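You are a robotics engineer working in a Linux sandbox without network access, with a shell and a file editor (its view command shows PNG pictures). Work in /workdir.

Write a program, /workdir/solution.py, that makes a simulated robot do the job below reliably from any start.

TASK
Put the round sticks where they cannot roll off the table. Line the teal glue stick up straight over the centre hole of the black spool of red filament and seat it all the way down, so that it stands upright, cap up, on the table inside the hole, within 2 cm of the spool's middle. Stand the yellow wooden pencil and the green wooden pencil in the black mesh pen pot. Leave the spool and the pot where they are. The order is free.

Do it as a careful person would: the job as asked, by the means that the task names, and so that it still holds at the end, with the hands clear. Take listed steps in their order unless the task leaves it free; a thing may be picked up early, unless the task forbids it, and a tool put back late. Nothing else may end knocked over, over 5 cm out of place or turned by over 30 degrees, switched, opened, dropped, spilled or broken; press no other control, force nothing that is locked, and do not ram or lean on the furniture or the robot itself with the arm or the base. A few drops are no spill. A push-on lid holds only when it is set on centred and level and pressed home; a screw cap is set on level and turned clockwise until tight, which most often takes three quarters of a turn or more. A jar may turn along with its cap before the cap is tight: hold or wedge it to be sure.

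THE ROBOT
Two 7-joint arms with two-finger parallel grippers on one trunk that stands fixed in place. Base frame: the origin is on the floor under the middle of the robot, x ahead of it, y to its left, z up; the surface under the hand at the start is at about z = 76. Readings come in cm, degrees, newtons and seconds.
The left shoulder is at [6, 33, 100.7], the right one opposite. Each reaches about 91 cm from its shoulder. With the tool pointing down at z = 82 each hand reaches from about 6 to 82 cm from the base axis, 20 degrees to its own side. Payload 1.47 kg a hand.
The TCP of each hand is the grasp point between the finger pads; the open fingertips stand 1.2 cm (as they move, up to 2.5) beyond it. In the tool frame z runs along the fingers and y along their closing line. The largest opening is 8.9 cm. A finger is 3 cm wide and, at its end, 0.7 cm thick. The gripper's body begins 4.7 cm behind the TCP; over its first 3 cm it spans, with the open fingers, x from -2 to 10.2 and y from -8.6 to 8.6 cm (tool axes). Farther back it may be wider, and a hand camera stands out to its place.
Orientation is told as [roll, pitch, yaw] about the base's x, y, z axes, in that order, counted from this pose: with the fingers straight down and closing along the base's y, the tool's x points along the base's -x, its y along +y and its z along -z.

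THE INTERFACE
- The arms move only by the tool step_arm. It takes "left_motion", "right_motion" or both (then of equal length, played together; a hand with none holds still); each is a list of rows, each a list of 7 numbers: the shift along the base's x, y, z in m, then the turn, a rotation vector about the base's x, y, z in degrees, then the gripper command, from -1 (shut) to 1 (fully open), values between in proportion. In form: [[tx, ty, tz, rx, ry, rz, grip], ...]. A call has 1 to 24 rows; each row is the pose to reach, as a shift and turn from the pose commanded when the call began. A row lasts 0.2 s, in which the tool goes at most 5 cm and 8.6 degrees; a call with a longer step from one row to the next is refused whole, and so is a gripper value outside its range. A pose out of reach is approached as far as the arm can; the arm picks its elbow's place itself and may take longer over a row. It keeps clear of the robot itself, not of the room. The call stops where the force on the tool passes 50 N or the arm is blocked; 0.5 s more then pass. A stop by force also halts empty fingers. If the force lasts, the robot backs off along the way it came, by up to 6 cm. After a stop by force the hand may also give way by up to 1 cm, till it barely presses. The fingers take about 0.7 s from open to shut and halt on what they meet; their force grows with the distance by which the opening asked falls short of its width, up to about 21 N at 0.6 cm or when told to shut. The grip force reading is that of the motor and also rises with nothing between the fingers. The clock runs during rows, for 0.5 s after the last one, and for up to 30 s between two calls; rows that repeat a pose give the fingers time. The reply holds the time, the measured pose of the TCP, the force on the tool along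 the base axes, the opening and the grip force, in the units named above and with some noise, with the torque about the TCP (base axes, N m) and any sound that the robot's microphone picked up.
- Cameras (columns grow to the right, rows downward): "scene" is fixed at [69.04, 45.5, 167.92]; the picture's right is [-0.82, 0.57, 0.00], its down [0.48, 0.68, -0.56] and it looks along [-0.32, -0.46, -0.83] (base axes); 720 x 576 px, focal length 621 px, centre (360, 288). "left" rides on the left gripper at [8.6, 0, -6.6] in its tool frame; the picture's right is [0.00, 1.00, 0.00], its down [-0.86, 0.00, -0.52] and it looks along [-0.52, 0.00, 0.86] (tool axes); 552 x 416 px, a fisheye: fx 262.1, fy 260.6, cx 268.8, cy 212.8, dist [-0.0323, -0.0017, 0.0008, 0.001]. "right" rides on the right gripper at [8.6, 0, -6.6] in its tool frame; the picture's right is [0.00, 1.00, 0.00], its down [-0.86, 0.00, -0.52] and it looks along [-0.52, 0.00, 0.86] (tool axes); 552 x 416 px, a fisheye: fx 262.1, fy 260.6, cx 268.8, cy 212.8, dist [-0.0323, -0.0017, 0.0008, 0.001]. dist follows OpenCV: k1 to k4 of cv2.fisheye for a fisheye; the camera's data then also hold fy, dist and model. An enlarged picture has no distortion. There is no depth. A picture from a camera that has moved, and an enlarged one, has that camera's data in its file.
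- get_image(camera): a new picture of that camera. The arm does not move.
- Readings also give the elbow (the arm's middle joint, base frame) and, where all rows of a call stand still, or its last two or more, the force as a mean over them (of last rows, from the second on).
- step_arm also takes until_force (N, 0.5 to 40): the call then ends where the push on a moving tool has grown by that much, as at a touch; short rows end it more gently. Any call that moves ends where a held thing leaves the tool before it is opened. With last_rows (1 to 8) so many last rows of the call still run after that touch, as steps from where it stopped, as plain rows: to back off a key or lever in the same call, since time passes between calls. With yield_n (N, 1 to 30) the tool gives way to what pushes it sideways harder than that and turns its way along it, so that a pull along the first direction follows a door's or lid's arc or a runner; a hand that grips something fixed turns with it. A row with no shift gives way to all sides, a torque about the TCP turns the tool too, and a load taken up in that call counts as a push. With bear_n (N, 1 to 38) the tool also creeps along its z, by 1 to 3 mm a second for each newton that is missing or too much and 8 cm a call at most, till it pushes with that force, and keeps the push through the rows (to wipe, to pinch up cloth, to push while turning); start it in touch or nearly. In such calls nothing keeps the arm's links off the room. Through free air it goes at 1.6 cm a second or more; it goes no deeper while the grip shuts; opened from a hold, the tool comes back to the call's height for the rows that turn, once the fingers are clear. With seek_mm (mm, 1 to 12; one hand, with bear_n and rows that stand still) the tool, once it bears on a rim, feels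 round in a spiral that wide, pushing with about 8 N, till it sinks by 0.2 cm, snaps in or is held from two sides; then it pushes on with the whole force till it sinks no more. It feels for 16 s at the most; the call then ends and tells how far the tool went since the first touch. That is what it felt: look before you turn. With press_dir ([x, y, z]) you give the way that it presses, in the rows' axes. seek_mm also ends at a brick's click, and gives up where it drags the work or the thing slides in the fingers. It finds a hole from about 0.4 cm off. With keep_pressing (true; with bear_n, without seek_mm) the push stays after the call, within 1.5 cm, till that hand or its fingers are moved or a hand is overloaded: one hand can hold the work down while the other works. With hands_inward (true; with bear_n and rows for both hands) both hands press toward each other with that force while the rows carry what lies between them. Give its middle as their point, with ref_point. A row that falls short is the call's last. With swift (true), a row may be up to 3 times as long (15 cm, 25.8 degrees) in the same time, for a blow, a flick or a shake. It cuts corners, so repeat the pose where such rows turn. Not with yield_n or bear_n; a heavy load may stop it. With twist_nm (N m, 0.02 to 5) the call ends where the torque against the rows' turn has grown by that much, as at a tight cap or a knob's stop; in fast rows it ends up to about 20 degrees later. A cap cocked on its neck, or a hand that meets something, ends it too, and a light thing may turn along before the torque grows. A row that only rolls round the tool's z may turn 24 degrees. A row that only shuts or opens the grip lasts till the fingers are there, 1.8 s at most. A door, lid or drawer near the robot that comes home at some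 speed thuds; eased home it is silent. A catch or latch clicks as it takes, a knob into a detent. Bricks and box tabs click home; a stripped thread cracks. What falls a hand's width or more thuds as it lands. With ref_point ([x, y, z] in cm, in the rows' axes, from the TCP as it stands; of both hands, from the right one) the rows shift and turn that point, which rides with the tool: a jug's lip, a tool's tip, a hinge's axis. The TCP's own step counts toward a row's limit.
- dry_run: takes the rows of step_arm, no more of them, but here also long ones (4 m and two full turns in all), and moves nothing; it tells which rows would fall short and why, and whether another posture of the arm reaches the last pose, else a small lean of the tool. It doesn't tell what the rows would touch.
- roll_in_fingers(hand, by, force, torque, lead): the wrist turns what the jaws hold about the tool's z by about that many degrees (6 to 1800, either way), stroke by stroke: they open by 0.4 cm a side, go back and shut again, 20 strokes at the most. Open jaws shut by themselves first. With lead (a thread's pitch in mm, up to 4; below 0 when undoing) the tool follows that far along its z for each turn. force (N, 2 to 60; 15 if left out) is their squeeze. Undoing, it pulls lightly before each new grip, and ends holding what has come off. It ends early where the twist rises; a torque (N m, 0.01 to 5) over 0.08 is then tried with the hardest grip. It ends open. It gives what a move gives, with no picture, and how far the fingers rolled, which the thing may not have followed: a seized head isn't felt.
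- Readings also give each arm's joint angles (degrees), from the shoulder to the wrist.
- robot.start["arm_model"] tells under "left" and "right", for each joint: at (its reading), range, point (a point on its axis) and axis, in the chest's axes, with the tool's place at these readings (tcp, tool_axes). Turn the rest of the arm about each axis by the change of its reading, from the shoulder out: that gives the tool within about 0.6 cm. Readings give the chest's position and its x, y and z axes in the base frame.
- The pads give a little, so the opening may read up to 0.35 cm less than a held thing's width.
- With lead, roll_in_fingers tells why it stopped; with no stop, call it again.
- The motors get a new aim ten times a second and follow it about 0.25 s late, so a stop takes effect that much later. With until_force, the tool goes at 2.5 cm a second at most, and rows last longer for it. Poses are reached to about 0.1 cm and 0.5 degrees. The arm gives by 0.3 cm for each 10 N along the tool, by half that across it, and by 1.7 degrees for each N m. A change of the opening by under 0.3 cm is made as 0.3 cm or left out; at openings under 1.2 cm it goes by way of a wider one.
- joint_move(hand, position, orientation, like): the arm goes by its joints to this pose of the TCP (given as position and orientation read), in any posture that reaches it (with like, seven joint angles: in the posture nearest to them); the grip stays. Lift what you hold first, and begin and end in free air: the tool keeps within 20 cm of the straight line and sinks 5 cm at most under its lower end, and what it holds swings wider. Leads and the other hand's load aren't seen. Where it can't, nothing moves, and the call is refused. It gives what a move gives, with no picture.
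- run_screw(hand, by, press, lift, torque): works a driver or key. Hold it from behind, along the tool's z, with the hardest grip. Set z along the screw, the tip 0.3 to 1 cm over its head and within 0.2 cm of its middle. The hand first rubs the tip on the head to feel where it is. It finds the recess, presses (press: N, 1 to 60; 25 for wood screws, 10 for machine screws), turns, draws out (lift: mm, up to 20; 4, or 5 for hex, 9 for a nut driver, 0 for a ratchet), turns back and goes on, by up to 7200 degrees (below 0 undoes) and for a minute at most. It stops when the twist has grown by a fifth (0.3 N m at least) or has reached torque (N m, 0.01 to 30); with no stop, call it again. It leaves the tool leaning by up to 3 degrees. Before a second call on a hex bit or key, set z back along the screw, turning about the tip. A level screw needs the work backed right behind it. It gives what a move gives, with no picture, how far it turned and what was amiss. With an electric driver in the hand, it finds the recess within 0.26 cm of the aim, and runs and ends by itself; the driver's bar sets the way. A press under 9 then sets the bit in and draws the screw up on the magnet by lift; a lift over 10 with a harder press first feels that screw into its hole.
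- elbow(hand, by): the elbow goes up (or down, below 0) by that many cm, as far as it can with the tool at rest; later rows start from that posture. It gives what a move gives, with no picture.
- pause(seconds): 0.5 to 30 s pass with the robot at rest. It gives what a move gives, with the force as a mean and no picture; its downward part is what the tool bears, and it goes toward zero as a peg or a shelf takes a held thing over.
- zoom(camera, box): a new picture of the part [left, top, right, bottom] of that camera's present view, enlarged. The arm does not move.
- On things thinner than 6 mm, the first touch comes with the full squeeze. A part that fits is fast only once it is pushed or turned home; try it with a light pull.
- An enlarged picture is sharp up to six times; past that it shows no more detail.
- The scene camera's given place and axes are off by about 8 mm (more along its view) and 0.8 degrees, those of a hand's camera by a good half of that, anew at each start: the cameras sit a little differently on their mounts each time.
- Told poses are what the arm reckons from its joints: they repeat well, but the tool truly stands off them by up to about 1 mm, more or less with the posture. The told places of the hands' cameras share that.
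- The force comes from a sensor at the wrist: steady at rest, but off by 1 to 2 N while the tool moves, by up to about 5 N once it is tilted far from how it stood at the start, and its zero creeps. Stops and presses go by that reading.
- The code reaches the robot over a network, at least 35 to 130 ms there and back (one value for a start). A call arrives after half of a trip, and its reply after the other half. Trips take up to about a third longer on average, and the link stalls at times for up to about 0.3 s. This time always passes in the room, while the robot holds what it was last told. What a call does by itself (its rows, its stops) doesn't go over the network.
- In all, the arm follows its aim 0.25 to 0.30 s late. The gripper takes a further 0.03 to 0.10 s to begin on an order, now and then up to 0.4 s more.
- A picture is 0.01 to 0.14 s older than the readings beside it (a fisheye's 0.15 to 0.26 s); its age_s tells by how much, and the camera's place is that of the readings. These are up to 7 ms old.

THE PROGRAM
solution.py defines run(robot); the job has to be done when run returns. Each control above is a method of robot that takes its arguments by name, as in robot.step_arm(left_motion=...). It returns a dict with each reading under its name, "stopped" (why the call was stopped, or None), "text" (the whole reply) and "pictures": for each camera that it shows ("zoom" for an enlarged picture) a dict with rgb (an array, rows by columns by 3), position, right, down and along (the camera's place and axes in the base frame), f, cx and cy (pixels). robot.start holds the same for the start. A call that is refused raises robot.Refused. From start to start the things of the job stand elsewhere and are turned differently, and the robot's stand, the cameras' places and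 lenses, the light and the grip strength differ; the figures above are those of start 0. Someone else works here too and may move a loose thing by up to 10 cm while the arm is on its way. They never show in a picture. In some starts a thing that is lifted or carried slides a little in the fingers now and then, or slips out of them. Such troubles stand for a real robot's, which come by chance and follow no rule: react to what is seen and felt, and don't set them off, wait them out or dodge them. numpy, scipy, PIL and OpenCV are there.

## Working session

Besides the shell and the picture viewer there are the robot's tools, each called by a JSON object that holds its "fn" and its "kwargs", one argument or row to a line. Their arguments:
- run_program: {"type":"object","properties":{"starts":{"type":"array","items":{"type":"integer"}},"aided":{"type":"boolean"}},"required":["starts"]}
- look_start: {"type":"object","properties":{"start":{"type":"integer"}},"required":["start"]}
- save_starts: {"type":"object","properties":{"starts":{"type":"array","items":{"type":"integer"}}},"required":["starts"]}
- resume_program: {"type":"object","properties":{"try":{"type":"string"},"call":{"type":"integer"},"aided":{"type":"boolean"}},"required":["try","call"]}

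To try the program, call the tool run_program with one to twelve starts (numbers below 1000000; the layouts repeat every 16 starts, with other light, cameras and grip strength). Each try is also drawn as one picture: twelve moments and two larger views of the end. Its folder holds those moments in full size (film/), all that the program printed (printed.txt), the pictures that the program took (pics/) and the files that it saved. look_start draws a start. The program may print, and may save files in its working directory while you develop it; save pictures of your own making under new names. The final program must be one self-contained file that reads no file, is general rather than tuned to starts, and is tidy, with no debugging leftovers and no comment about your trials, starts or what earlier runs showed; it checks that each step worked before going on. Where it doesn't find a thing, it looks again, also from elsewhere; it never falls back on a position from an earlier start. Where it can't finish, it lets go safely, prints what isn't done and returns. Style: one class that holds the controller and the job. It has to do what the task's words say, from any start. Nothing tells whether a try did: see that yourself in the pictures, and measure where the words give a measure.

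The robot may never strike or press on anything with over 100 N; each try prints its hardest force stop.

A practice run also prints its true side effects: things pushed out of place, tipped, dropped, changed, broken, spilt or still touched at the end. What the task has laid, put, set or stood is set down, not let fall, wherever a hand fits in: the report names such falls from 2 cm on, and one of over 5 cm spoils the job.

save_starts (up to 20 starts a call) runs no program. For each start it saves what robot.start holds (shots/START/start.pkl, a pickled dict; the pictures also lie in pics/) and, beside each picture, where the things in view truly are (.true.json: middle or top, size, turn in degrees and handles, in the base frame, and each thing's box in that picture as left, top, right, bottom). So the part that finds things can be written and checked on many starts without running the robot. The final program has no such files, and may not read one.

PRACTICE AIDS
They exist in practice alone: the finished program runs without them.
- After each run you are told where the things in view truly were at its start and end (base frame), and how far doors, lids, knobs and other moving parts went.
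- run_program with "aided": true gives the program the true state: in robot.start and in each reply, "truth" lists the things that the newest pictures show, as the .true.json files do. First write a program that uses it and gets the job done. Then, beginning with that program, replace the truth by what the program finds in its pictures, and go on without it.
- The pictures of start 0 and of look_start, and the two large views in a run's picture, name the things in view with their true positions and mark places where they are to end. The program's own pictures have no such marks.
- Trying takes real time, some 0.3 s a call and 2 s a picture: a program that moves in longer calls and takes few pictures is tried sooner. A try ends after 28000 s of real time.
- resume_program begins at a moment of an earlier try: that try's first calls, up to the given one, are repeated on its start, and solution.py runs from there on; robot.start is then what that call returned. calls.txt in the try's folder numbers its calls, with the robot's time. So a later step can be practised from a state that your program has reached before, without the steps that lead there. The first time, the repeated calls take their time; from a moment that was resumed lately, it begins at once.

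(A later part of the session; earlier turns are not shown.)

```bash
cd /workdir; ls; ls dev runs; cat dev/main.py
```

```text
dev
pics
runs
shots
solution.py
start0
dev:
base.py
geo.py
main.py
mont.py
proto.py
t_col.py
t_dim.py
t_fing.py
t_per.py

runs:
002_start0
003_start0
004_start0
004_start1
004_start2
004_start3
004_start4
004_start6
005_start1
"""Seats the glue stick in the filament spool and stands both pencils in the pen pot.

Lengths are in cm and angles in degrees, in the base frame unless a name says "tool".
A pose is [x, y, z, roll, pitch, yaw] of a TCP; its yaw is not wrapped, so that it also tells
which way round the wrist gets there. A stick is [x, y, z of its middle, unit axis], the axis
pointing from the end that is to be on top to its foot.
"""
import itertools

import cv2
import numpy as np
from scipy.spatial.transform import Rotation

TABLE = 76.0
AREA = np.array([[28.0, -64.0], [84.0, 64.0]])      # where things are looked for
SIDE = {"left": 1, "right": -1}
SHOULDER = {"left": np.array([6.0, 33.0]), "right": np.array([6.0, -33.0])}
REST = {hand: np.array([35.0, 30.0 * side, 112.0, -22.0 * side, 0.0, 8.0 * side])
        for hand, side in SIDE.items()}
CAMERA_ON_TOOL = np.array([8.62, 0.0, -6.61])
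WIDE_OPEN = 8.89
UP = np.array([0.0, 0.0, 1.0])

HOLDERS = {
    "spool": {"radius": 7.0, "bore": 2.6, "floor": TABLE, "top": TABLE + 4.4},
    "pot": {"radius": 4.0, "bore": 3.7, "floor": TABLE + 0.4, "top": TABLE + 9.8},
}
# parts: (colour, from, to along the axis, weight), the most telling one first.
# holds: distances of the grip from the top end. gaps: openings on the way to the grip.
PENCIL = {"length": 17.2, "radius": 0.38, "holder": "pot", "holds": (3.8, 2.6), "gaps": (3.0, 1.8)}
STICKS = {
    "glue stick": {"length": 9.7, "radius": 1.22, "holder": "spool", "holds": (2.9, 2.0), "gaps": (6.0, 4.0),
                   "parts": (("teal", -4.7, -0.95, 0.8), ("pale", -0.6, 4.6, 0.2))},
    "yellow pencil": {**PENCIL, "parts": (("yellow", -6.7, 6.7, 1.0),)},
    "green pencil": {**PENCIL, "parts": (("green", -6.7, 6.7, 1.0),)},
}
SEEN = 0.3                                          # least match that counts as a sighting


class StickTidier:
    """Controls both arms and does the job: one hand works while the other one watches."""

    def __init__(self, robot):
        self.robot = robot
        self.state = robot.start
        self.random = np.random.default_rng(0)
        self.grip = {hand: 1.0 for hand in SIDE}
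        self.yaw = {hand: 0.0 for hand in SIDE}
        self.mount_error = {hand: np.zeros(4) for hand in SIDE}
        self.rest_joints = {}
        self.holders = {}
        self.sticks = {}
        self.clutter = np.zeros((0, 2))

    # ------------------------------------------------------------------ geometry

    @staticmethod
    def unit(vectors):
        return vectors / np.maximum(np.linalg.norm(vectors, axis=-1, keepdims=True), 1e-9)

    @staticmethod
    def heading(degrees):
        """Level unit vectors with these bearings."""
        angle = np.radians(degrees)
        return np.stack([np.cos(angle), np.sin(angle), 0.0 * angle], -1)

    @staticmethod
    def bearing(vector):
        return np.degrees(np.arctan2(vector[..., 1], vector[..., 0]))

    @staticmethod
    def tool_axes(pose):
        """The tool's axes as columns, for one pose or several."""
        return Rotation.from_euler("xyz", pose[..., 3:], degrees=True).as_matrix() * [-1.0, 1.0, -1.0]

    @staticmethod
    def finger_reach(gap):
        """How far the fingertips stand beyond the TCP; they swing forward on 5.5 cm links."""
        return np.sqrt(5.5 ** 2 - (gap / 2 - 0.9) ** 2) - 3.0

    def ring(self, count):
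        return self.heading(np.arange(count) * 360.0 / count)

    @staticmethod
    def table_grid(step, height):
        x, y = np.meshgrid(*(np.arange(low, high, step) for low, high in AREA.T), indexing="ij")
        return np.stack([x, y, np.full_like(x, height)], -1)

    def climb(self, score, start, spread, rounds=6, count=120):
        """Improves start by a shrinking random search along the rows of spread."""
        best = start
        for shrink in 0.6 ** np.arange(rounds):
            trials = best + shrink * self.random.standard_normal((count, len(spread))) @ spread
            trials[0] = best
            scores = score(trials)
            elite = trials[np.argsort(scores)[-count // 15:]]
            choice = np.array([elite.mean(0), elite[-1]])
            middle, top = score(choice)
            best = choice[0] if middle > top - 0.01 else choice[1]
        return best

    # ------------------------------------------------------------------ cameras

    def make_view(self, hand, picture):
        """A hand camera's picture with its corrected place and its colour maps."""
        axes = np.array([picture["right"], picture["down"], picture["along"]], float)
        shift, roll = self.mount_error[hand][:3], self.mount_error[hand][3]
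        view = {"origin": picture["position"] + shift @ axes,
                "axes": Rotation.from_euler("z", roll, degrees=True).as_matrix() @ axes,
                "focal": np.array([picture["f"], picture["fy"]]),
                "centre": np.array([picture["cx"], picture["cy"]]) - 0.5,
                "lens": np.r_[picture["dist"][::-1], 1.0],
                "rgb": cv2.GaussianBlur(picture["rgb"].astype(np.float32), (0, 0), 0.6)}
        seen = self.sample(view, "rgb", self.table_grid(1.0, TABLE)[8:36]).reshape(-1, 3)
        seen = seen[seen.min(1) > 80]
        table = np.median(seen, 0) if len(seen) > 50 else np.full(3, 200.0)
        red, green, blue = np.moveaxis(view["rgb"] / table.astype(np.float32), -1, 0)
        bright = np.maximum(np.maximum(red, green), blue)
        scale = bright + 0.15
        yellow = np.minimum(red, green) - blue - 2.0 * np.maximum(0.8 * red - green, 0)
        teal = np.minimum(green, blue) - red - 0.7 * np.abs(green - blue)
        view["yellow"] = np.clip((yellow / scale - 0.06) / 0.22, 0, 1)
        view["green"] = np.clip(((green - np.maximum(red, blue)) / scale - 0.03) / 0.15, 0, 1)
        view["teal"] = np.clip((teal / scale - 0.06) / 0.15, 0, 1)
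        view["pale"] = np.clip(((red - blue) / scale - 0.02) / 0.05, 0, 1) * (bright > 0.3)
        view["light"] = np.log((red + green + blue) / 3 + 0.05)
        view["dark"] = np.clip((0.7 - bright) / 0.2, 0, 1) * (bright > 0.03)
        tint = (bright - np.minimum(np.minimum(red, green), blue)) / scale
        view["bare"] = ((tint < 0.055) & (bright > 0.5)).astype(np.float32)
        return view

    @staticmethod
    def project(view, points):
        local = (points - view["origin"]) @ view["axes"].T
        off_axis = np.maximum(np.hypot(local[..., 0], local[..., 1]), 1e-6)
        angle = np.minimum(np.arctan2(off_axis, local[..., 2]), 1.5)
        stretch = angle * np.polyval(view["lens"], angle * angle) / off_axis
        return local[..., :2] * stretch[..., None] * view["focal"] + view["centre"]

    def sample(self, view, layer, points):
        """The values of one of a view's maps where these points appear; 0 outside the picture."""
        pixels = self.project(view, points).astype(np.float32).reshape(len(points), -1, 2)
        values = cv2.remap(view[layer], pixels, None, cv2.INTER_LINEAR)
        return values.reshape(points.shape[:-1] + view[layer].shape[2:])

    @staticmethod
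    def raise_to(view, point, heights):
        """The points at these heights that appear where the given one does."""
        ray = point - view["origin"]
        return view["origin"] + ray * ((heights - view["origin"][2]) / ray[2])[:, None]

    def look(self):
        return [self.make_view(hand, self.robot.get_image(camera=hand)["pictures"][hand]) for hand in SIDE]

    def calibrate(self, hand, pictures):
        """Finds how a camera sits on its mount from the outline of its own open fingers."""
        view = self.make_view(hand, pictures[-1])
        grey = np.max([picture["rgb"].mean(2) for picture in pictures], 0).astype(np.float32)
        view["grey"] = cv2.GaussianBlur(np.sqrt(np.minimum(grey, 200) / 200), (0, 0), 0.7)
        view["axes"] = np.array([pictures[-1][key] for key in ("right", "down", "along")], float)
        axes = self.tool_axes(self.pose(hand))
        view["origin"], view["axes"] = CAMERA_ON_TOOL, view["axes"] @ axes
        inner, tip = WIDE_OPEN / 2, self.finger_reach(WIDE_OPEN)
        edges = [([1.5, inner + 0.7, -0.5], [1.5, inner + 0.7, tip - 0.1], [0, 1, 0]),
                 ([1.5, inner + 0.65, tip], [1.5, inner + 0.2, tip], [0, 0, 1]),
                 ([1.2, inner, tip], [-1.2, inner, tip], [0, -1, 0]),
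                 ([-1.5, inner, tip - 0.4], [-1.5, inner, -1.8], [0, -1, 0])]
        pairs = np.array([[point + 0.07 * np.array(outward), point - 0.07 * np.array(outward)]
                          for start, end, outward in edges for point in np.linspace(start, end, 6)])
        pairs = np.concatenate([pairs, pairs * [1, -1, 1]])
        local = (pairs - view["origin"]) @ view["axes"].T
        camera = {**view, "origin": np.zeros(3), "axes": np.eye(3)}

        def score(errors):
            turns = Rotation.from_euler("z", errors[:, 3:], degrees=True).as_matrix()
            points = np.einsum("nij,nkpj->nkpi", turns, local - errors[:, None, None, :3])
            grey = self.sample(camera, "grey", points)
            contrast = (grey[..., 0] - grey[..., 1]) * (grey[..., 1] < 0.75)
            return 10 * contrast.mean(1) - 0.02 * errors[:, 3] ** 2

        steps = np.arange(-1.0, 1.01, 0.1)
        grid = np.array(list(itertools.product(steps, steps, steps, [0.0])))
        self.mount_error[hand] = self.climb(score, grid[np.argmax(score(grid))], np.diag([0.08, 0.08, 0.15, 0.4]),
                                            rounds=7, count=300)

    # ------------------------------------------------------------------ finding things

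    @staticmethod
    def blend(views, matches, points):
        """The mean of several views' matches, in which the nearer cameras count for more."""
        weights = [1 / np.linalg.norm(points - view["origin"], axis=-1) for view in views]
        return np.average(matches, axis=0, weights=weights)

    def holder_match(self, view, name, centres, slack):
        """How well the outline of the spool or the pot, standing at each centre, fits a view."""
        radius, top = HOLDERS[name]["radius"], HOLDERS[name]["top"] - TABLE
        ring = self.ring(32)
        facing = ((view["origin"] - centres) @ ring.T > radius)[..., None]

        def light(distance, height):
            return self.sample(view, "light", centres[:, None] + distance * ring + height * UP)

        def outline(height):
            level = np.where(facing, 0.1, height)
            return np.mean([np.clip(light(radius + width, level) - light(radius - width, level), -0.3, 1)
                            for width in (0.15 + slack, 0.4 + slack)], (0, 2))

        if name == "spool":
            face = self.sample(view, "dark", centres[:, None] + np.r_[3.6 * ring, 5.8 * ring] + top * UP)
            return 1.3 * outline(top) * face.mean(1)
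        face = self.sample(view, "dark", centres[:, None] + np.r_[1.2 * ring[::4], 3.0 * ring[::2]] + 0.4 * UP)
        wire = np.min([light(radius - 0.13 + shift, top - 0.1) for shift in {-slack, 0, slack}], 0)
        beside = (light(radius + 0.35 + slack, top - 0.1) + light(radius - 0.6 - slack, top - 0.1)) / 2
        rim = np.clip((beside - wire) / 0.5, -0.3, 1).mean(1)
        return 1.3 * np.sqrt(np.maximum(outline(0.7), 0) * np.maximum(rim, 0)) * face.mean(1)

    def find_holder(self, name, views):
        """The middle of the foot of the spool or the pot, or None."""
        def score(centres, slack=0.0):
            return self.blend(views, [self.holder_match(view, name, centres, slack) for view in views], centres)

        grid = self.table_grid(0.5, TABLE)
        spots = self.ring(8) * 0.65 * HOLDERS[name]["radius"]
        spots[:, 2] = HOLDERS[name]["top"] - TABLE if name == "spool" else 0.4
        dark = np.max([self.sample(view, "dark", grid[:, :, None] + spots).mean(2) for view in views], 0)
        centres = grid[dark > 0.6][:30000]
        if not len(centres):
            return None
        best = self.climb(score, centres[np.argmax(score(centres, 0.25))], 0.3 * np.eye(3)[:2], count=60)
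        match = max(self.holder_match(view, name, best[None], 0.0)[0] for view in views)
        return best if match > 1.5 * SEEN else None

    def stick_match(self, view, name, sticks):
        """How well each stick fits a view: its colours on it, and none beside it or past its ends."""
        radius = STICKS[name]["radius"]
        middle, axis = sticks[:, None, :3], self.unit(sticks[:, None, 3:])
        total = 0.0
        for colour, start, end, weight in STICKS[name]["parts"]:
            points = middle + axis * np.linspace(start, end, 2 * int((end - start) / 3) + 7)[:, None]
            rays = points - view["origin"]
            distance = np.linalg.norm(rays, axis=-1, keepdims=True)
            margin = 0.12 + 1.5 * distance / view["focal"][0]
            across = self.unit(np.cross(axis, rays))
            on = np.mean([self.sample(view, colour, points + share * radius * across)
                          for share in (-0.7, 0, 0.7)], 0)
            beside = np.maximum(*(self.sample(view, colour, points + sign * (radius + margin) * across)
                                  for sign in (-1, 1)))
            ends = np.s_[:, [0, -1]]
            rays = rays[ends] / distance[ends]
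            outward = np.cross(rays, across[ends]) * np.array([[-1], [1]])
            edge = points[ends] + outward * radius * np.abs(np.sum(rays * axis, -1, keepdims=True))
            inside, outside = (self.sample(view, colour, edge + sign * outward * margin[ends]) for sign in (-1, 1))
            total += weight * (0.8 * (on - beside)[:, 1:-1].mean(1) + 0.2 * (inside - outside).mean(1))
        return total

    def stick_score(self, name, views, sticks):
        return self.blend(views, [self.stick_match(view, name, sticks) for view in views], sticks[:, :3])

    def patches(self, view, name):
        """The largest patches of a stick's colour, as the two ends of each in the table's plane."""
        step, grid = 0.25, self.table_grid(0.25, TABLE)
        colour = self.sample(view, STICKS[name]["parts"][0][0], grid)
        if STICKS[name]["holder"] == "pot":
            colour = cv2.morphologyEx(colour, cv2.MORPH_TOPHAT, np.ones((int(2.75 / step),) * 2, np.uint8))
        count, labels = cv2.connectedComponents(cv2.dilate((colour > 0.35).astype(np.uint8), np.ones((3, 3))))
        mass = np.bincount(labels.ravel(), (colour * (colour > 0.35)).ravel(), count)
        found = []
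        for label in np.argsort(-mass)[:5]:
            if mass[label] * step ** 2 > 0.6:
                points = grid[(labels == label) & (colour > 0.35)]
                centre = points.mean(0)
                along = np.linalg.svd(points - centre, full_matrices=False)[2][0]
                found.append(centre + np.outer(np.percentile((points - centre) @ along, [1, 99]), along))
        return found

    def pencil_guesses(self, name, views):
        """Sets of (possible poses, ways they may be adjusted, handicap): lying, in the pot, anyhow."""
        spec = STICKS[name]
        half, level = spec["parts"][0][2], TABLE + spec["radius"]
        heights = level + np.arange(0, 16, 0.7)
        lying, loose = [], []
        for view in views:
            for ends in self.patches(view, name):
                first, second = (self.raise_to(view, end, heights) for end in ends)
                axis = self.unit(second[0] - first[0])
                lying += [np.r_[(first[0] + second[0]) / 2 + shift * axis, axis] for shift in np.arange(-5, 5.1, 0.5)]
                first, second = np.repeat(first, len(heights), 0), np.tile(second, (len(heights), 1))
                fits = np.abs(np.linalg.norm(second - first, axis=1) - 1.5 * half) < 0.65 * half
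                first, second = first[fits], second[fits]
                axis = self.unit(second - first)
                loose += [*np.c_[first + half * axis, axis], *np.c_[second - half * axis, axis]]
        guesses = [(lying, np.diag([0.25, 0.25, 0, 0.025, 0.025, 0]), 0.0),
                   (loose, np.diag([0.3] * 3 + [0.04] * 3), 0.1)]
        if "pot" in self.holders:
            pot = HOLDERS["pot"]
            inner = self.holders["pot"] + (pot["bore"] - spec["radius"]) * self.ring(30)
            feet = np.r_[inner, (inner[::3] + self.holders["pot"]) / 2] + (pot["floor"] - TABLE) * UP
            feet, rim = np.repeat(feet, len(inner), 0), np.tile(inner + (pot["top"] - TABLE) * UP, (len(feet), 1))
            axis = self.unit(feet - rim)
            guesses.append((np.c_[feet - spec["length"] / 2 * axis, axis], np.diag([0.2, 0.2, 0.1] + [0.03] * 3), 0.03))
        return guesses

    def glue_guesses(self, name, views):
        """Sets of (possible poses, ways they may be adjusted, handicap): upright, lying, anyhow."""
        spec = STICKS[name]
        cap = np.mean(spec["parts"][0][1:3])
        level = self.ring(24)
        slanted = np.concatenate([[-UP]] + [level[::2] * np.cos(dip) - UP * np.sin(dip) for dip in (0, 0.5, 1.15)])
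        kinds = [([-UP], [spec["length"] / 2 - cap], np.diag([0.3, 0.3, 0, 0, 0, 0]), 0.0),
                 (level, [spec["radius"]], np.diag([0.3, 0.3, 0, 0.08, 0.08, 0]), 0.03),
                 (slanted, np.arange(2.0, 13.0, 0.8), np.diag([0.3] * 3 + [0.08] * 3), 0.1)]
        spots = [(view, ends.mean(0)) for view in views for ends in self.patches(view, name)]
        return [([np.r_[centre - cap * axis, axis] for view, spot in spots
                  for centre in self.raise_to(view, spot, TABLE + np.array(heights)) for axis in axes],
                 spread, handicap) for axes, heights, spread, handicap in kinds]

    def find_stick(self, name, views):
        """The pose of a stick that best fits the views, or None."""
        def score(sticks):
            return self.stick_score(name, views, sticks)

        guess = self.pencil_guesses if STICKS[name]["holder"] == "pot" else self.glue_guesses
        best, best_score = None, 0.0
        for sticks, spread, handicap in guess(name, views):
            sticks = np.reshape(sticks, (-1, 6))[:30000]
            if len(sticks):
                stick = self.climb(score, sticks[np.argmax(score(sticks))], spread)
                merit = score(stick[None])[0] - handicap
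                if merit > best_score:
                    best, best_score = np.r_[stick[:3], self.unit(stick[3:])], merit
        if best is None or max(self.stick_match(view, name, best[None])[0] for view in views) < SEEN:
            return None
        return best

    def pose(self, hand):
        pose = np.r_[self.state[f"{hand}_position"], self.state[f"{hand}_orientation"]]
        pose[5] += 360 * round((self.yaw[hand] - pose[5]) / 360)
        return pose
```

```bash
cd /workdir/dev; cat proto.py; echo -------; cat t_per.py; echo -------; cat t_col.py; echo ------; cat geo.py; echo -----; cat mont.py; echo ----; cat base.py
```

```text
import numpy as np
from scipy.spatial.transform import Rotation as Rot
R0=np.diag([-1.,1.,-1.]); SIDE={'left':1,'right':-1}; TZ=76.
def rot(e): return Rot.from_euler('xyz',e,degrees=True).as_matrix()@R0
def tip(g): return 1.2+np.sqrt(5.5**2-(g/2-0.9)**2)-4.204
class P:
    def __init__(s,robot):
        s.r=robot; s.st=robot.start; s.grip={'left':1.,'right':1.}; s.yaw={'left':0.,'right':0.}; s.last={}; s.truth=robot.start['truth']
        s.home={h:(robot.start[h+'_joint angles']) for h in SIDE}
    def take(s,r):
        if 'time_s' in r: s.st=r
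        if r.get('truth'): s.truth=r['truth']
        return r
    def pose(s,h):
        e=np.array(s.st[h+'_orientation'],float); e[2]+=360*round((s.yaw[h]-e[2])/360); s.yaw[h]=e[2]
        return np.r_[s.st[h+'_position'],e]
    def rows(s,h,ways,step,ang,ease):
        a=p0=s.pose(h); out=[]
        for b in ways:
            d=b-a; n=max(1,int(np.ceil((1.5 if ease else 1)*max(np.linalg.norm(d[:3])/step,np.linalg.norm(d[3:])/ang))))
            for k in range(1,n+1):
                t=k/n; out.append(a+d*(t*t*(3-2*t) if ease else t))
            a=b
        return out
    def rel(s,h,poses):
        p0=s.pose(h); Ra=rot(p0[3:]); rows=[]; prev=np.zeros(3)
        for p in poses:
            v=np.degrees(Rot.from_matrix(rot(p[3:])@Ra.T).as_rotvec()); n=np.linalg.norm(v)
            if n>1:
                v=min((v*(1+360*k/n) for k in (-1,0,1)),key=lambda x:np.linalg.norm(x-prev))
            prev=v; rows.append([float(x) for x in np.r_[(p-p0)[:3]/100,v,s.grip[h]]])
        return rows
    def move(s,h,*ways,step=4.3,ang=7.3,ease=True,**kw):
        poses=s.rows(h,[np.array(w,float) for w in ways],step,ang,ease)
        while poses:
            part,poses=poses[:22],poses[22:]
            s.take(s.r.step_arm(**{h+'_motion':s.rel(h,part)},**kw)); s.yaw[h]=part[-1][5]
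            if s.st['stopped']: break
        return s.st
    def dry(s,h,ways):
        poses=s.rows(h,[np.array(w,float) for w in ways],60,60,False)
        r=s.r.dry_run(**{h+'_motion':s.rel(h,poses)}); return r['text']
    def setgrip(s,h,gap):
        s.grip[h]=float(np.clip(gap/8.89*2-1,-1,1)); s.take(s.r.step_arm(**{h+'_motion':[[0,0,0,0,0,0,s.grip[h]]]}))
    def show(s,h,tag='',name=None,pic=False):
        if pic:
            s.take(s.r.get_image(camera='left' if h=='right' else 'right')); s.take(s.r.get_image(camera=h)); s.take(s.r.get_image(camera='scene'))
        print(f"{tag:9s}",'t',s.st['time_s'],s.st[h+'_position'],s.st[h+'_orientation'],'F',s.st[h+'_force'],'gap',s.st[h+'_finger_gap'],'gf',s.st[h+'_gripper_force'],[round(x) for x in s.st[h+'_joint angles']],'elb',round(s.st[h+'_elbow'][2]),(s.st['stopped'] or '')[:150], s.st.get('sound',''))
        if name:
            p=s.pose(h); R=rot(p[3:])
            t=min([t for t in s.truth if t['name']==name],key=lambda t:np.linalg.norm(np.array(t['centre'])-p[:3]),default=None)
            if t: print('          in tool',np.round(R.T@(np.array(t['centre'])-p[:3]),2),t['centre'],t['yaw'],t['tilt'],t['foot_top_z'])
    def get(s,name,near=None):
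        s.take(s.r.get_image(camera='scene'))
        ts=[t for t in s.truth if t['name']==name]
        if near is not None: ts.sort(key=lambda t:np.linalg.norm(np.array(t['centre'])[:2]-near[:2]))
        if ts and (near is None or np.linalg.norm(np.array(ts[0]['centre'])[:2]-near[:2])<12): s.last[name]=ts[0]
        return s.last.get(name)
    def w2yaw(s,h,xy,w):
        return np.degrees(np.arctan2(xy[1]-33*SIDE[h],xy[0]-6))+SIDE[h]*w
    def park(s,h): 
        s.move(h,[34,34*SIDE[h],110,-25*SIDE[h],0,SIDE[h]*30])
    def glue(s):
        h='left'; g=s.get('glue stick'); 
        sp=s.get('filament spool') or next((t for t in s.r.start['truth'] if t['name']=='filament spool'),None)
        c=np.array(g['centre']); y=s.w2yaw(h,c,60)
        for k in range(3):
            s.move(h,[c[0],c[1],94,0,0,y]); s.show(h,'hover',pic=True); g=s.get('glue stick'); c2=np.array(g['centre'])
            if np.linalg.norm(c2-c)<.3: break
            print('MOVED glue',c,c2); c=c2
        s.move(h,[c[0],c[1],83.9,0,0,y]); s.show(h,'down','glue stick'); s.setgrip(h,0); s.show(h,'shut','glue stick')
        s.move(h,[c[0],c[1],96,0,0,y]); s.show(h,'lifted','glue stick',pic=True)
        sp=s.get('filament spool') or sp
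        if sp is None: print('no spool'); t=c
        else: t=np.array(sp['centre'])
        s.move(h,[t[0],t[1],96,0,0,y]); s.show(h,'over','glue stick',pic=True)
        sp=s.get('filament spool') or sp
        if sp is not None:
            if np.linalg.norm(np.array(sp['centre'])-t)>.3: print('MOVED spool')
            t=np.array(sp['centre'])
        s.move(h,[t[0],t[1],90.5,0,0,y]); s.show(h,'low','glue stick')
        s.move(h,[t[0],t[1],82.9,0,0,y],step=.5,ease=False,until_force=3); s.show(h,'seated','glue stick')
        s.setgrip(h,6); s.show(h,'open','glue stick')
        s.move(h,[t[0],t[1],98,0,0,y]); s.show(h,'up','glue stick',pic=True); s.setgrip(h,9)
    def pencil(s,h,near,a,lam,off):
        t=s.get('pencil',near)
        for k in range(3):
            c=np.array(t['centre']); pot=np.array(s.get('pen pot')['centre']); cands=[]
            obs=[(pot,4),(np.array(s.last['filament spool']['centre']),7)] if 'filament spool' in s.last else [(pot,4)]
            for e in (0,180):
                psi=t['yaw']+e; u=np.array([np.cos(np.radians(psi)),np.sin(np.radians(psi)),0]); q=c-u*4.8
                az=s.w2yaw(h,q,0); w=(SIDE[h]*(psi-az))%360; psi=az+SIDE[h]*w
                R=rot([0,-a,psi]); low=2.48*np.cos(np.radians(a))+1.5*np.sin(np.radians(a))
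                corner=R@np.array([1.5*(a>0),0,2.48]); p=q-corner; p[2]=TZ+low
                clear=min(np.linalg.norm((q-u*k2-o)[:2])-r for o,r in obs for k2 in (0,5,9))
                cands.append((abs(w-180)/60+10*max(0,4.5-clear),psi,p,u,w,clear))
            _,psi,p,u,w,clear=min(cands,key=lambda x:x[0]); print('pick w',round(w),'clear',round(clear,1))
            s.move(h,np.r_[p[:2],96,0,-a,psi]); s.show(h,'hover',pic=True); t=s.get('pencil',c)
            if np.linalg.norm(np.array(t['centre'])-c)<.3: break
            print('MOVED pencil',c,t['centre'])
        s.setgrip(h,3); s.move(h,np.r_[p+[0,0,2],0,-a,psi]); s.show(h,'low','pencil'); s.r.get_image(camera=h)
        s.move(h,np.r_[p-[0,0,1],0,-a,psi],step=.3,ease=False,until_force=3); s.show(h,'touch','pencil')
        q=s.pose(h); s.move(h,q+[0,0,.06,0,0,0]); s.show(h,'eased'); s.setgrip(h,0); s.show(h,'shut','pencil')
        s.move(h,np.r_[p[:2],92,0,-a,psi]); s.show(h,'lifted','pencil',pic=True)
        phi=90-lam-a; R=rot([0,-a,psi]); ut=R.T@u; foot=R.T@(c+u*8.6-p)
        def place(pot,w):
            y=s.w2yaw(h,pot,w); R=rot([0,phi,y]); uw=R@ut; hh=-np.array([np.cos(np.radians(y)),np.sin(np.radians(y)),0])
            f=np.r_[pot[:2],76.6]-hh*4.65*np.tan(np.radians(lam))+off*np.array([-hh[1],hh[0],0]); p=f-R@foot
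            return [np.r_[p-uw*k,0,phi,y] for k in (13.5,1.5,-1.)],hh
        for w in (180,150,210,120,240,90,270):
            ways,hh=place(pot,w); up=np.r_[p[:2],100,0,-a,psi]; r=s.dry(h,[up]+ways); print('dry',w,r[:150])
            if 'short' not in r or 'no row' in r: break
        back=ways[0]-np.r_[hh*9,0,0,0]
        s.move(h,up,back); s.show(h,'standoff','pencil',pic=True)
        pot2=np.array(s.get('pen pot')['centre'])
        if np.linalg.norm(pot2-pot)>.3: print('MOVED pot',pot,pot2); ways,hh=place(pot2,w)
        s.move(h,ways[0]); s.show(h,'over','pencil',pic=True)
        s.move(h,ways[1]); s.show(h,'in','pencil')
        s.move(h,ways[2],step=.3,ease=False,until_force=2); s.show(h,'floor','pencil')
        s.setgrip(h,2.5); s.show(h,'open','pencil'); q=s.pose(h); q[:3]-=rot(q[3:])[:,2]*6
        s.move(h,q,q+[0,0,10,0,0,0]); s.show(h,'back','pencil',pic=True); s.setgrip(h,9)
        s.park(h); s.show(h,'park')
def run(robot):
    s=P(robot); pens=sorted([np.array(t['centre']) for t in s.truth if t['name']=='pencil'],key=lambda c:-c[1])
    for t in s.truth: s.last[t['name']]=t
    s.park('right'); s.show('right','park')
    s.glue()
    s.pencil('left',pens[0],0,18,0)
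    s.pencil('right',pens[1],0,15,1.8)
    for c in ('scene','left','right'): robot.get_image(camera=c)
    print([t for t in robot.get_image(camera='scene')['truth'] if t['name'] in ('pencil','pen pot','glue stick')])
-------
import sys,time,types
from geo import *; from t_col import truth
from main import *
np.set_printoptions(precision=2,suppress=True,linewidth=200)
for i in [int(a) for a in sys.argv[1:]] or range(16):
    s=load(i); T=truth(i); t0=time.time()
    c=StickTidier(types.SimpleNamespace(start=s))
    for h in SIDE: c.calibrate(h,[s['pictures'][h]])
    t1=time.time()
    V=[c.make_view(h,s['pictures'][h]) for h in SIDE]; line=f"{i:2d} "
    for n in HOLDERS:
        p=c.find_holder(n,V)
        if p is None: line+=f'{n} NONE '; continue
        c.holders[n]=p; m=[c.holder_match(v,n,p[None],0)[0] for v in V]
        line+=f"{n[:2]}{p[:2]-T[n]['centre'][:2] if n in T else p[:2]}({m[0]:.2f},{m[1]:.2f}) "
    t2=time.time()
    for n in STICKS:
        p=c.find_stick(n,V); t=T[n.split()[0]]
        if p is None: line+=f'{n} NONE '; continue
        m=[c.stick_match(v,n,p[None])[0] for v in V]; d=p[:3]-t['centre']
        if n!='glue stick':
            u=c.heading(t['yaw']); d=np.array([d@u,d@np.cross(UP,u),d[2]]); e=f"{(c.bearing(p[3:])-t['yaw']+90)%180-90:.1f}"
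        else: e=f'{p[5]:.2f}'
        line+=f"{n[:2]}{d}{e}({m[0]:.2f},{m[1]:.2f}) "
    print(line, f'{t1-t0:.1f} {t2-t1:.1f} {time.time()-t2:.1f}')
    if '-v' in sys.argv[0:1]: print(c.mount_error)
-------
from geo import *
def truth(i):
    seen={}
    for c in ('scene','left','right'):
        for t in json.load(open(f'/workdir/shots/{i}/pics/000_{c}.true.json'))['things']:
            if 'centre' in t: seen[(t['name'],tuple(t['centre']))]=t
    ts=list(seen.values()); pens=sorted([t for t in ts if t['name']=='pencil'],key=lambda t:-t['centre'][1])
    o={'yellow':pens[0],'green':pens[1]}
    for t in ts:
        if t['name'] in('glue stick','pen pot','filament spool'): o[{'glue stick':'glue','pen pot':'pot','filament spool':'spool'}[t['name']]]=t
    return o
if __name__=='__main__':
  for i in range(16):
    s=load(i); T=truth(i); line=f'{i:2d} '
    for name,h in (('yellow','left'),('green','right'),('green','left'),('glue','left')):
        c=s['pictures'][h]; t=T[name]; p=np.array(t['centre'])
        if name=='glue': im=ortho(c,p+[0,0,3],[1,0,0],[0,1,0],(-1.5,1.5),(-1.5,1.5),.1).astype(float); f=im[...,1]+im[...,2]-2*im[...,0]; px=np.median(im[f>np.percentile(f,50)],0)
        else:
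            a=np.radians(t['yaw']); u=np.array([np.cos(a),np.sin(a),0]); im=ortho(c,p,u,[-u[1],u[0],0],(-5,5),(-1.5,1.5),.1).astype(float).mean(1)
            f=im[:,1]-im[:,2] if name=='yellow' else im[:,1]-np.maximum(im[:,0],im[:,2]); px=im[f.argmax()]
        line+=f'{name[:2]} {px.astype(int)} '
    im=ortho(s['pictures']['left'],[50,10,76],[1,0,0],[0,1,0],(-8,8),(-30,30),.5); print(line,'table',np.median(im.reshape(-1,3),0).astype(int))
------
import numpy as np, cv2, pickle, json
from scipy.spatial.transform import Rotation as Rot
R0=np.diag([-1.,1.,-1.])
def rot(e): return Rot.from_euler('xyz',e,degrees=True).as_matrix()@R0
def proj(c,P):
    A=np.array([c['right'],c['down'],c['along']]); q=(np.asarray(P,float)-c['position'])@A.T
    if c.get('model')=='fisheye':
        r=np.hypot(q[...,0],q[...,1]); t=np.arctan2(r,q[...,2]); k=c['dist']
        s=t*(1+k[0]*t**2+k[1]*t**4+k[2]*t**6+k[3]*t**8)/np.maximum(r,1e-9)
        return np.stack([c['cx']+c['f']*s*q[...,0],c['cy']+c['fy']*s*q[...,1]],-1)
    return np.stack([c['cx']+c['f']*q[...,0]/q[...,2],c['cy']+c['f']*q[...,1]/q[...,2]],-1)
def ortho(c,O,U,V,ur,vr,res):
    u=np.arange(ur[0],ur[1],res); v=np.arange(vr[0],vr[1],res)
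    P=np.asarray(O)+u[None,:,None]*np.asarray(U)+v[:,None,None]*np.asarray(V)
    m=proj(c,P).astype(np.float32)-0.5
    return cv2.remap(c['rgb'],m[...,0],m[...,1],cv2.INTER_CUBIC)
def grid(im,ur,vr,res,step=2):
    im=im.copy()
    for u in range(int(np.ceil(ur[0]/step))*step,int(ur[1])+1,step):
        x=int((u-ur[0])/res); cv2.line(im,(x,0),(x,im.shape[0]),(255,0,0) if u==0 else (0,160,255),1); cv2.putText(im,str(u),(x+1,10),0,0.35,(255,255,0),1)
    for v in range(int(np.ceil(vr[0]/step))*step,int(vr[1])+1,step):
        y=int((v-vr[0])/res); cv2.line(im,(0,y),(im.shape[1],y),(255,0,0) if v==0 else (0,160,255),1); cv2.putText(im,str(v),(1,y-1),0,0.35,(255,255,0),1)
    return im
def load(i): return pickle.load(open(f'/workdir/shots/{i}/start.pkl','rb'))
def loadpic(p):
    c=json.load(open(p[:-4]+'.json')); c={k:(np.array(v) if isinstance(v,list) else v) for k,v in c.items()}
    c['rgb']=cv2.imread(p)[...,::-1].copy(); return c
-----
import sys
from PIL import Image
def mont(files,out,cols=2,scale=1.0):
    ims=[Image.open(f).convert('RGB') if isinstance(f,str) else Image.fromarray(f) for f in files]
    ims=[i.resize((int(i.width*scale),int(i.height*scale)),Image.LANCZOS) for i in ims]
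    w=max(i.width for i in ims); h=max(i.height for i in ims)
    M=Image.new('RGB',(w*cols,h*((len(ims)+cols-1)//cols)))
    for k,i in enumerate(ims): M.paste(i,((k%cols)*w,(k//cols)*h))
    M.save(out)
if __name__=='__main__':
    mont(sys.argv[4:],sys.argv[1],int(sys.argv[2]),float(sys.argv[3]))
----
import numpy as np, pickle, time
from scipy.spatial.transform import Rotation as Rot
R0=np.diag([-1.,1.,-1.])
def rot(e): return Rot.from_euler('xyz',e,degrees=True).as_matrix()@R0
class B:
    def __init__(s,robot):
        s.r=robot; s.st=robot.start; s.grip={'left':1.,'right':1.}
    def pose(s,h): return np.array(s.st[h+'_position']), rot(s.st[h+'_orientation'])
    def rows(s,h,p,R,step=4.0,ang=7.5,g=None):
        p0,Ra=s.pose(h); d=np.array(p)-p0; rv=np.degrees(Rot.from_matrix(R@Ra.T).as_rotvec())
        n=max(1,int(np.ceil(max(np.linalg.norm(d)/step,np.linalg.norm(rv)/ang))))
        return [list(d*k/n/100)+list(rv*k/n)+[s.grip[h]] for k in range(1,n+1)]
    def move(s,h,p,R=None,step=4.0,**kw):
        if R is None: R=s.pose(h)[1]
        for _ in range(4):
            rows=s.rows(h,p,R,step)
            s.st=s.r.step_arm(**{h+'_motion':[[float(x) for x in r] for r in rows[:24]]},**kw)
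            if len(rows)<=24 or s.st['stopped']: break
        return s.st
    def setgrip(s,h,gap):
        s.grip[h]=float(np.clip(gap/8.89*2-1,-1,1))
        s.st=s.r.step_arm(**{h+'_motion':[[0,0,0,0,0,0,s.grip[h]]]})
    def show(s,h,tag=''):
        print(tag,'t',s.st['time_s'],s.st[h+'_position'],s.st[h+'_orientation'],'F',s.st[h+'_force'],'gap',s.st[h+'_finger_gap'],'gf',s.st[h+'_gripper_force'],s.st[h+'_joint angles'],'stop',s.st['stopped'],list(s.st.get('pictures',{})))
```

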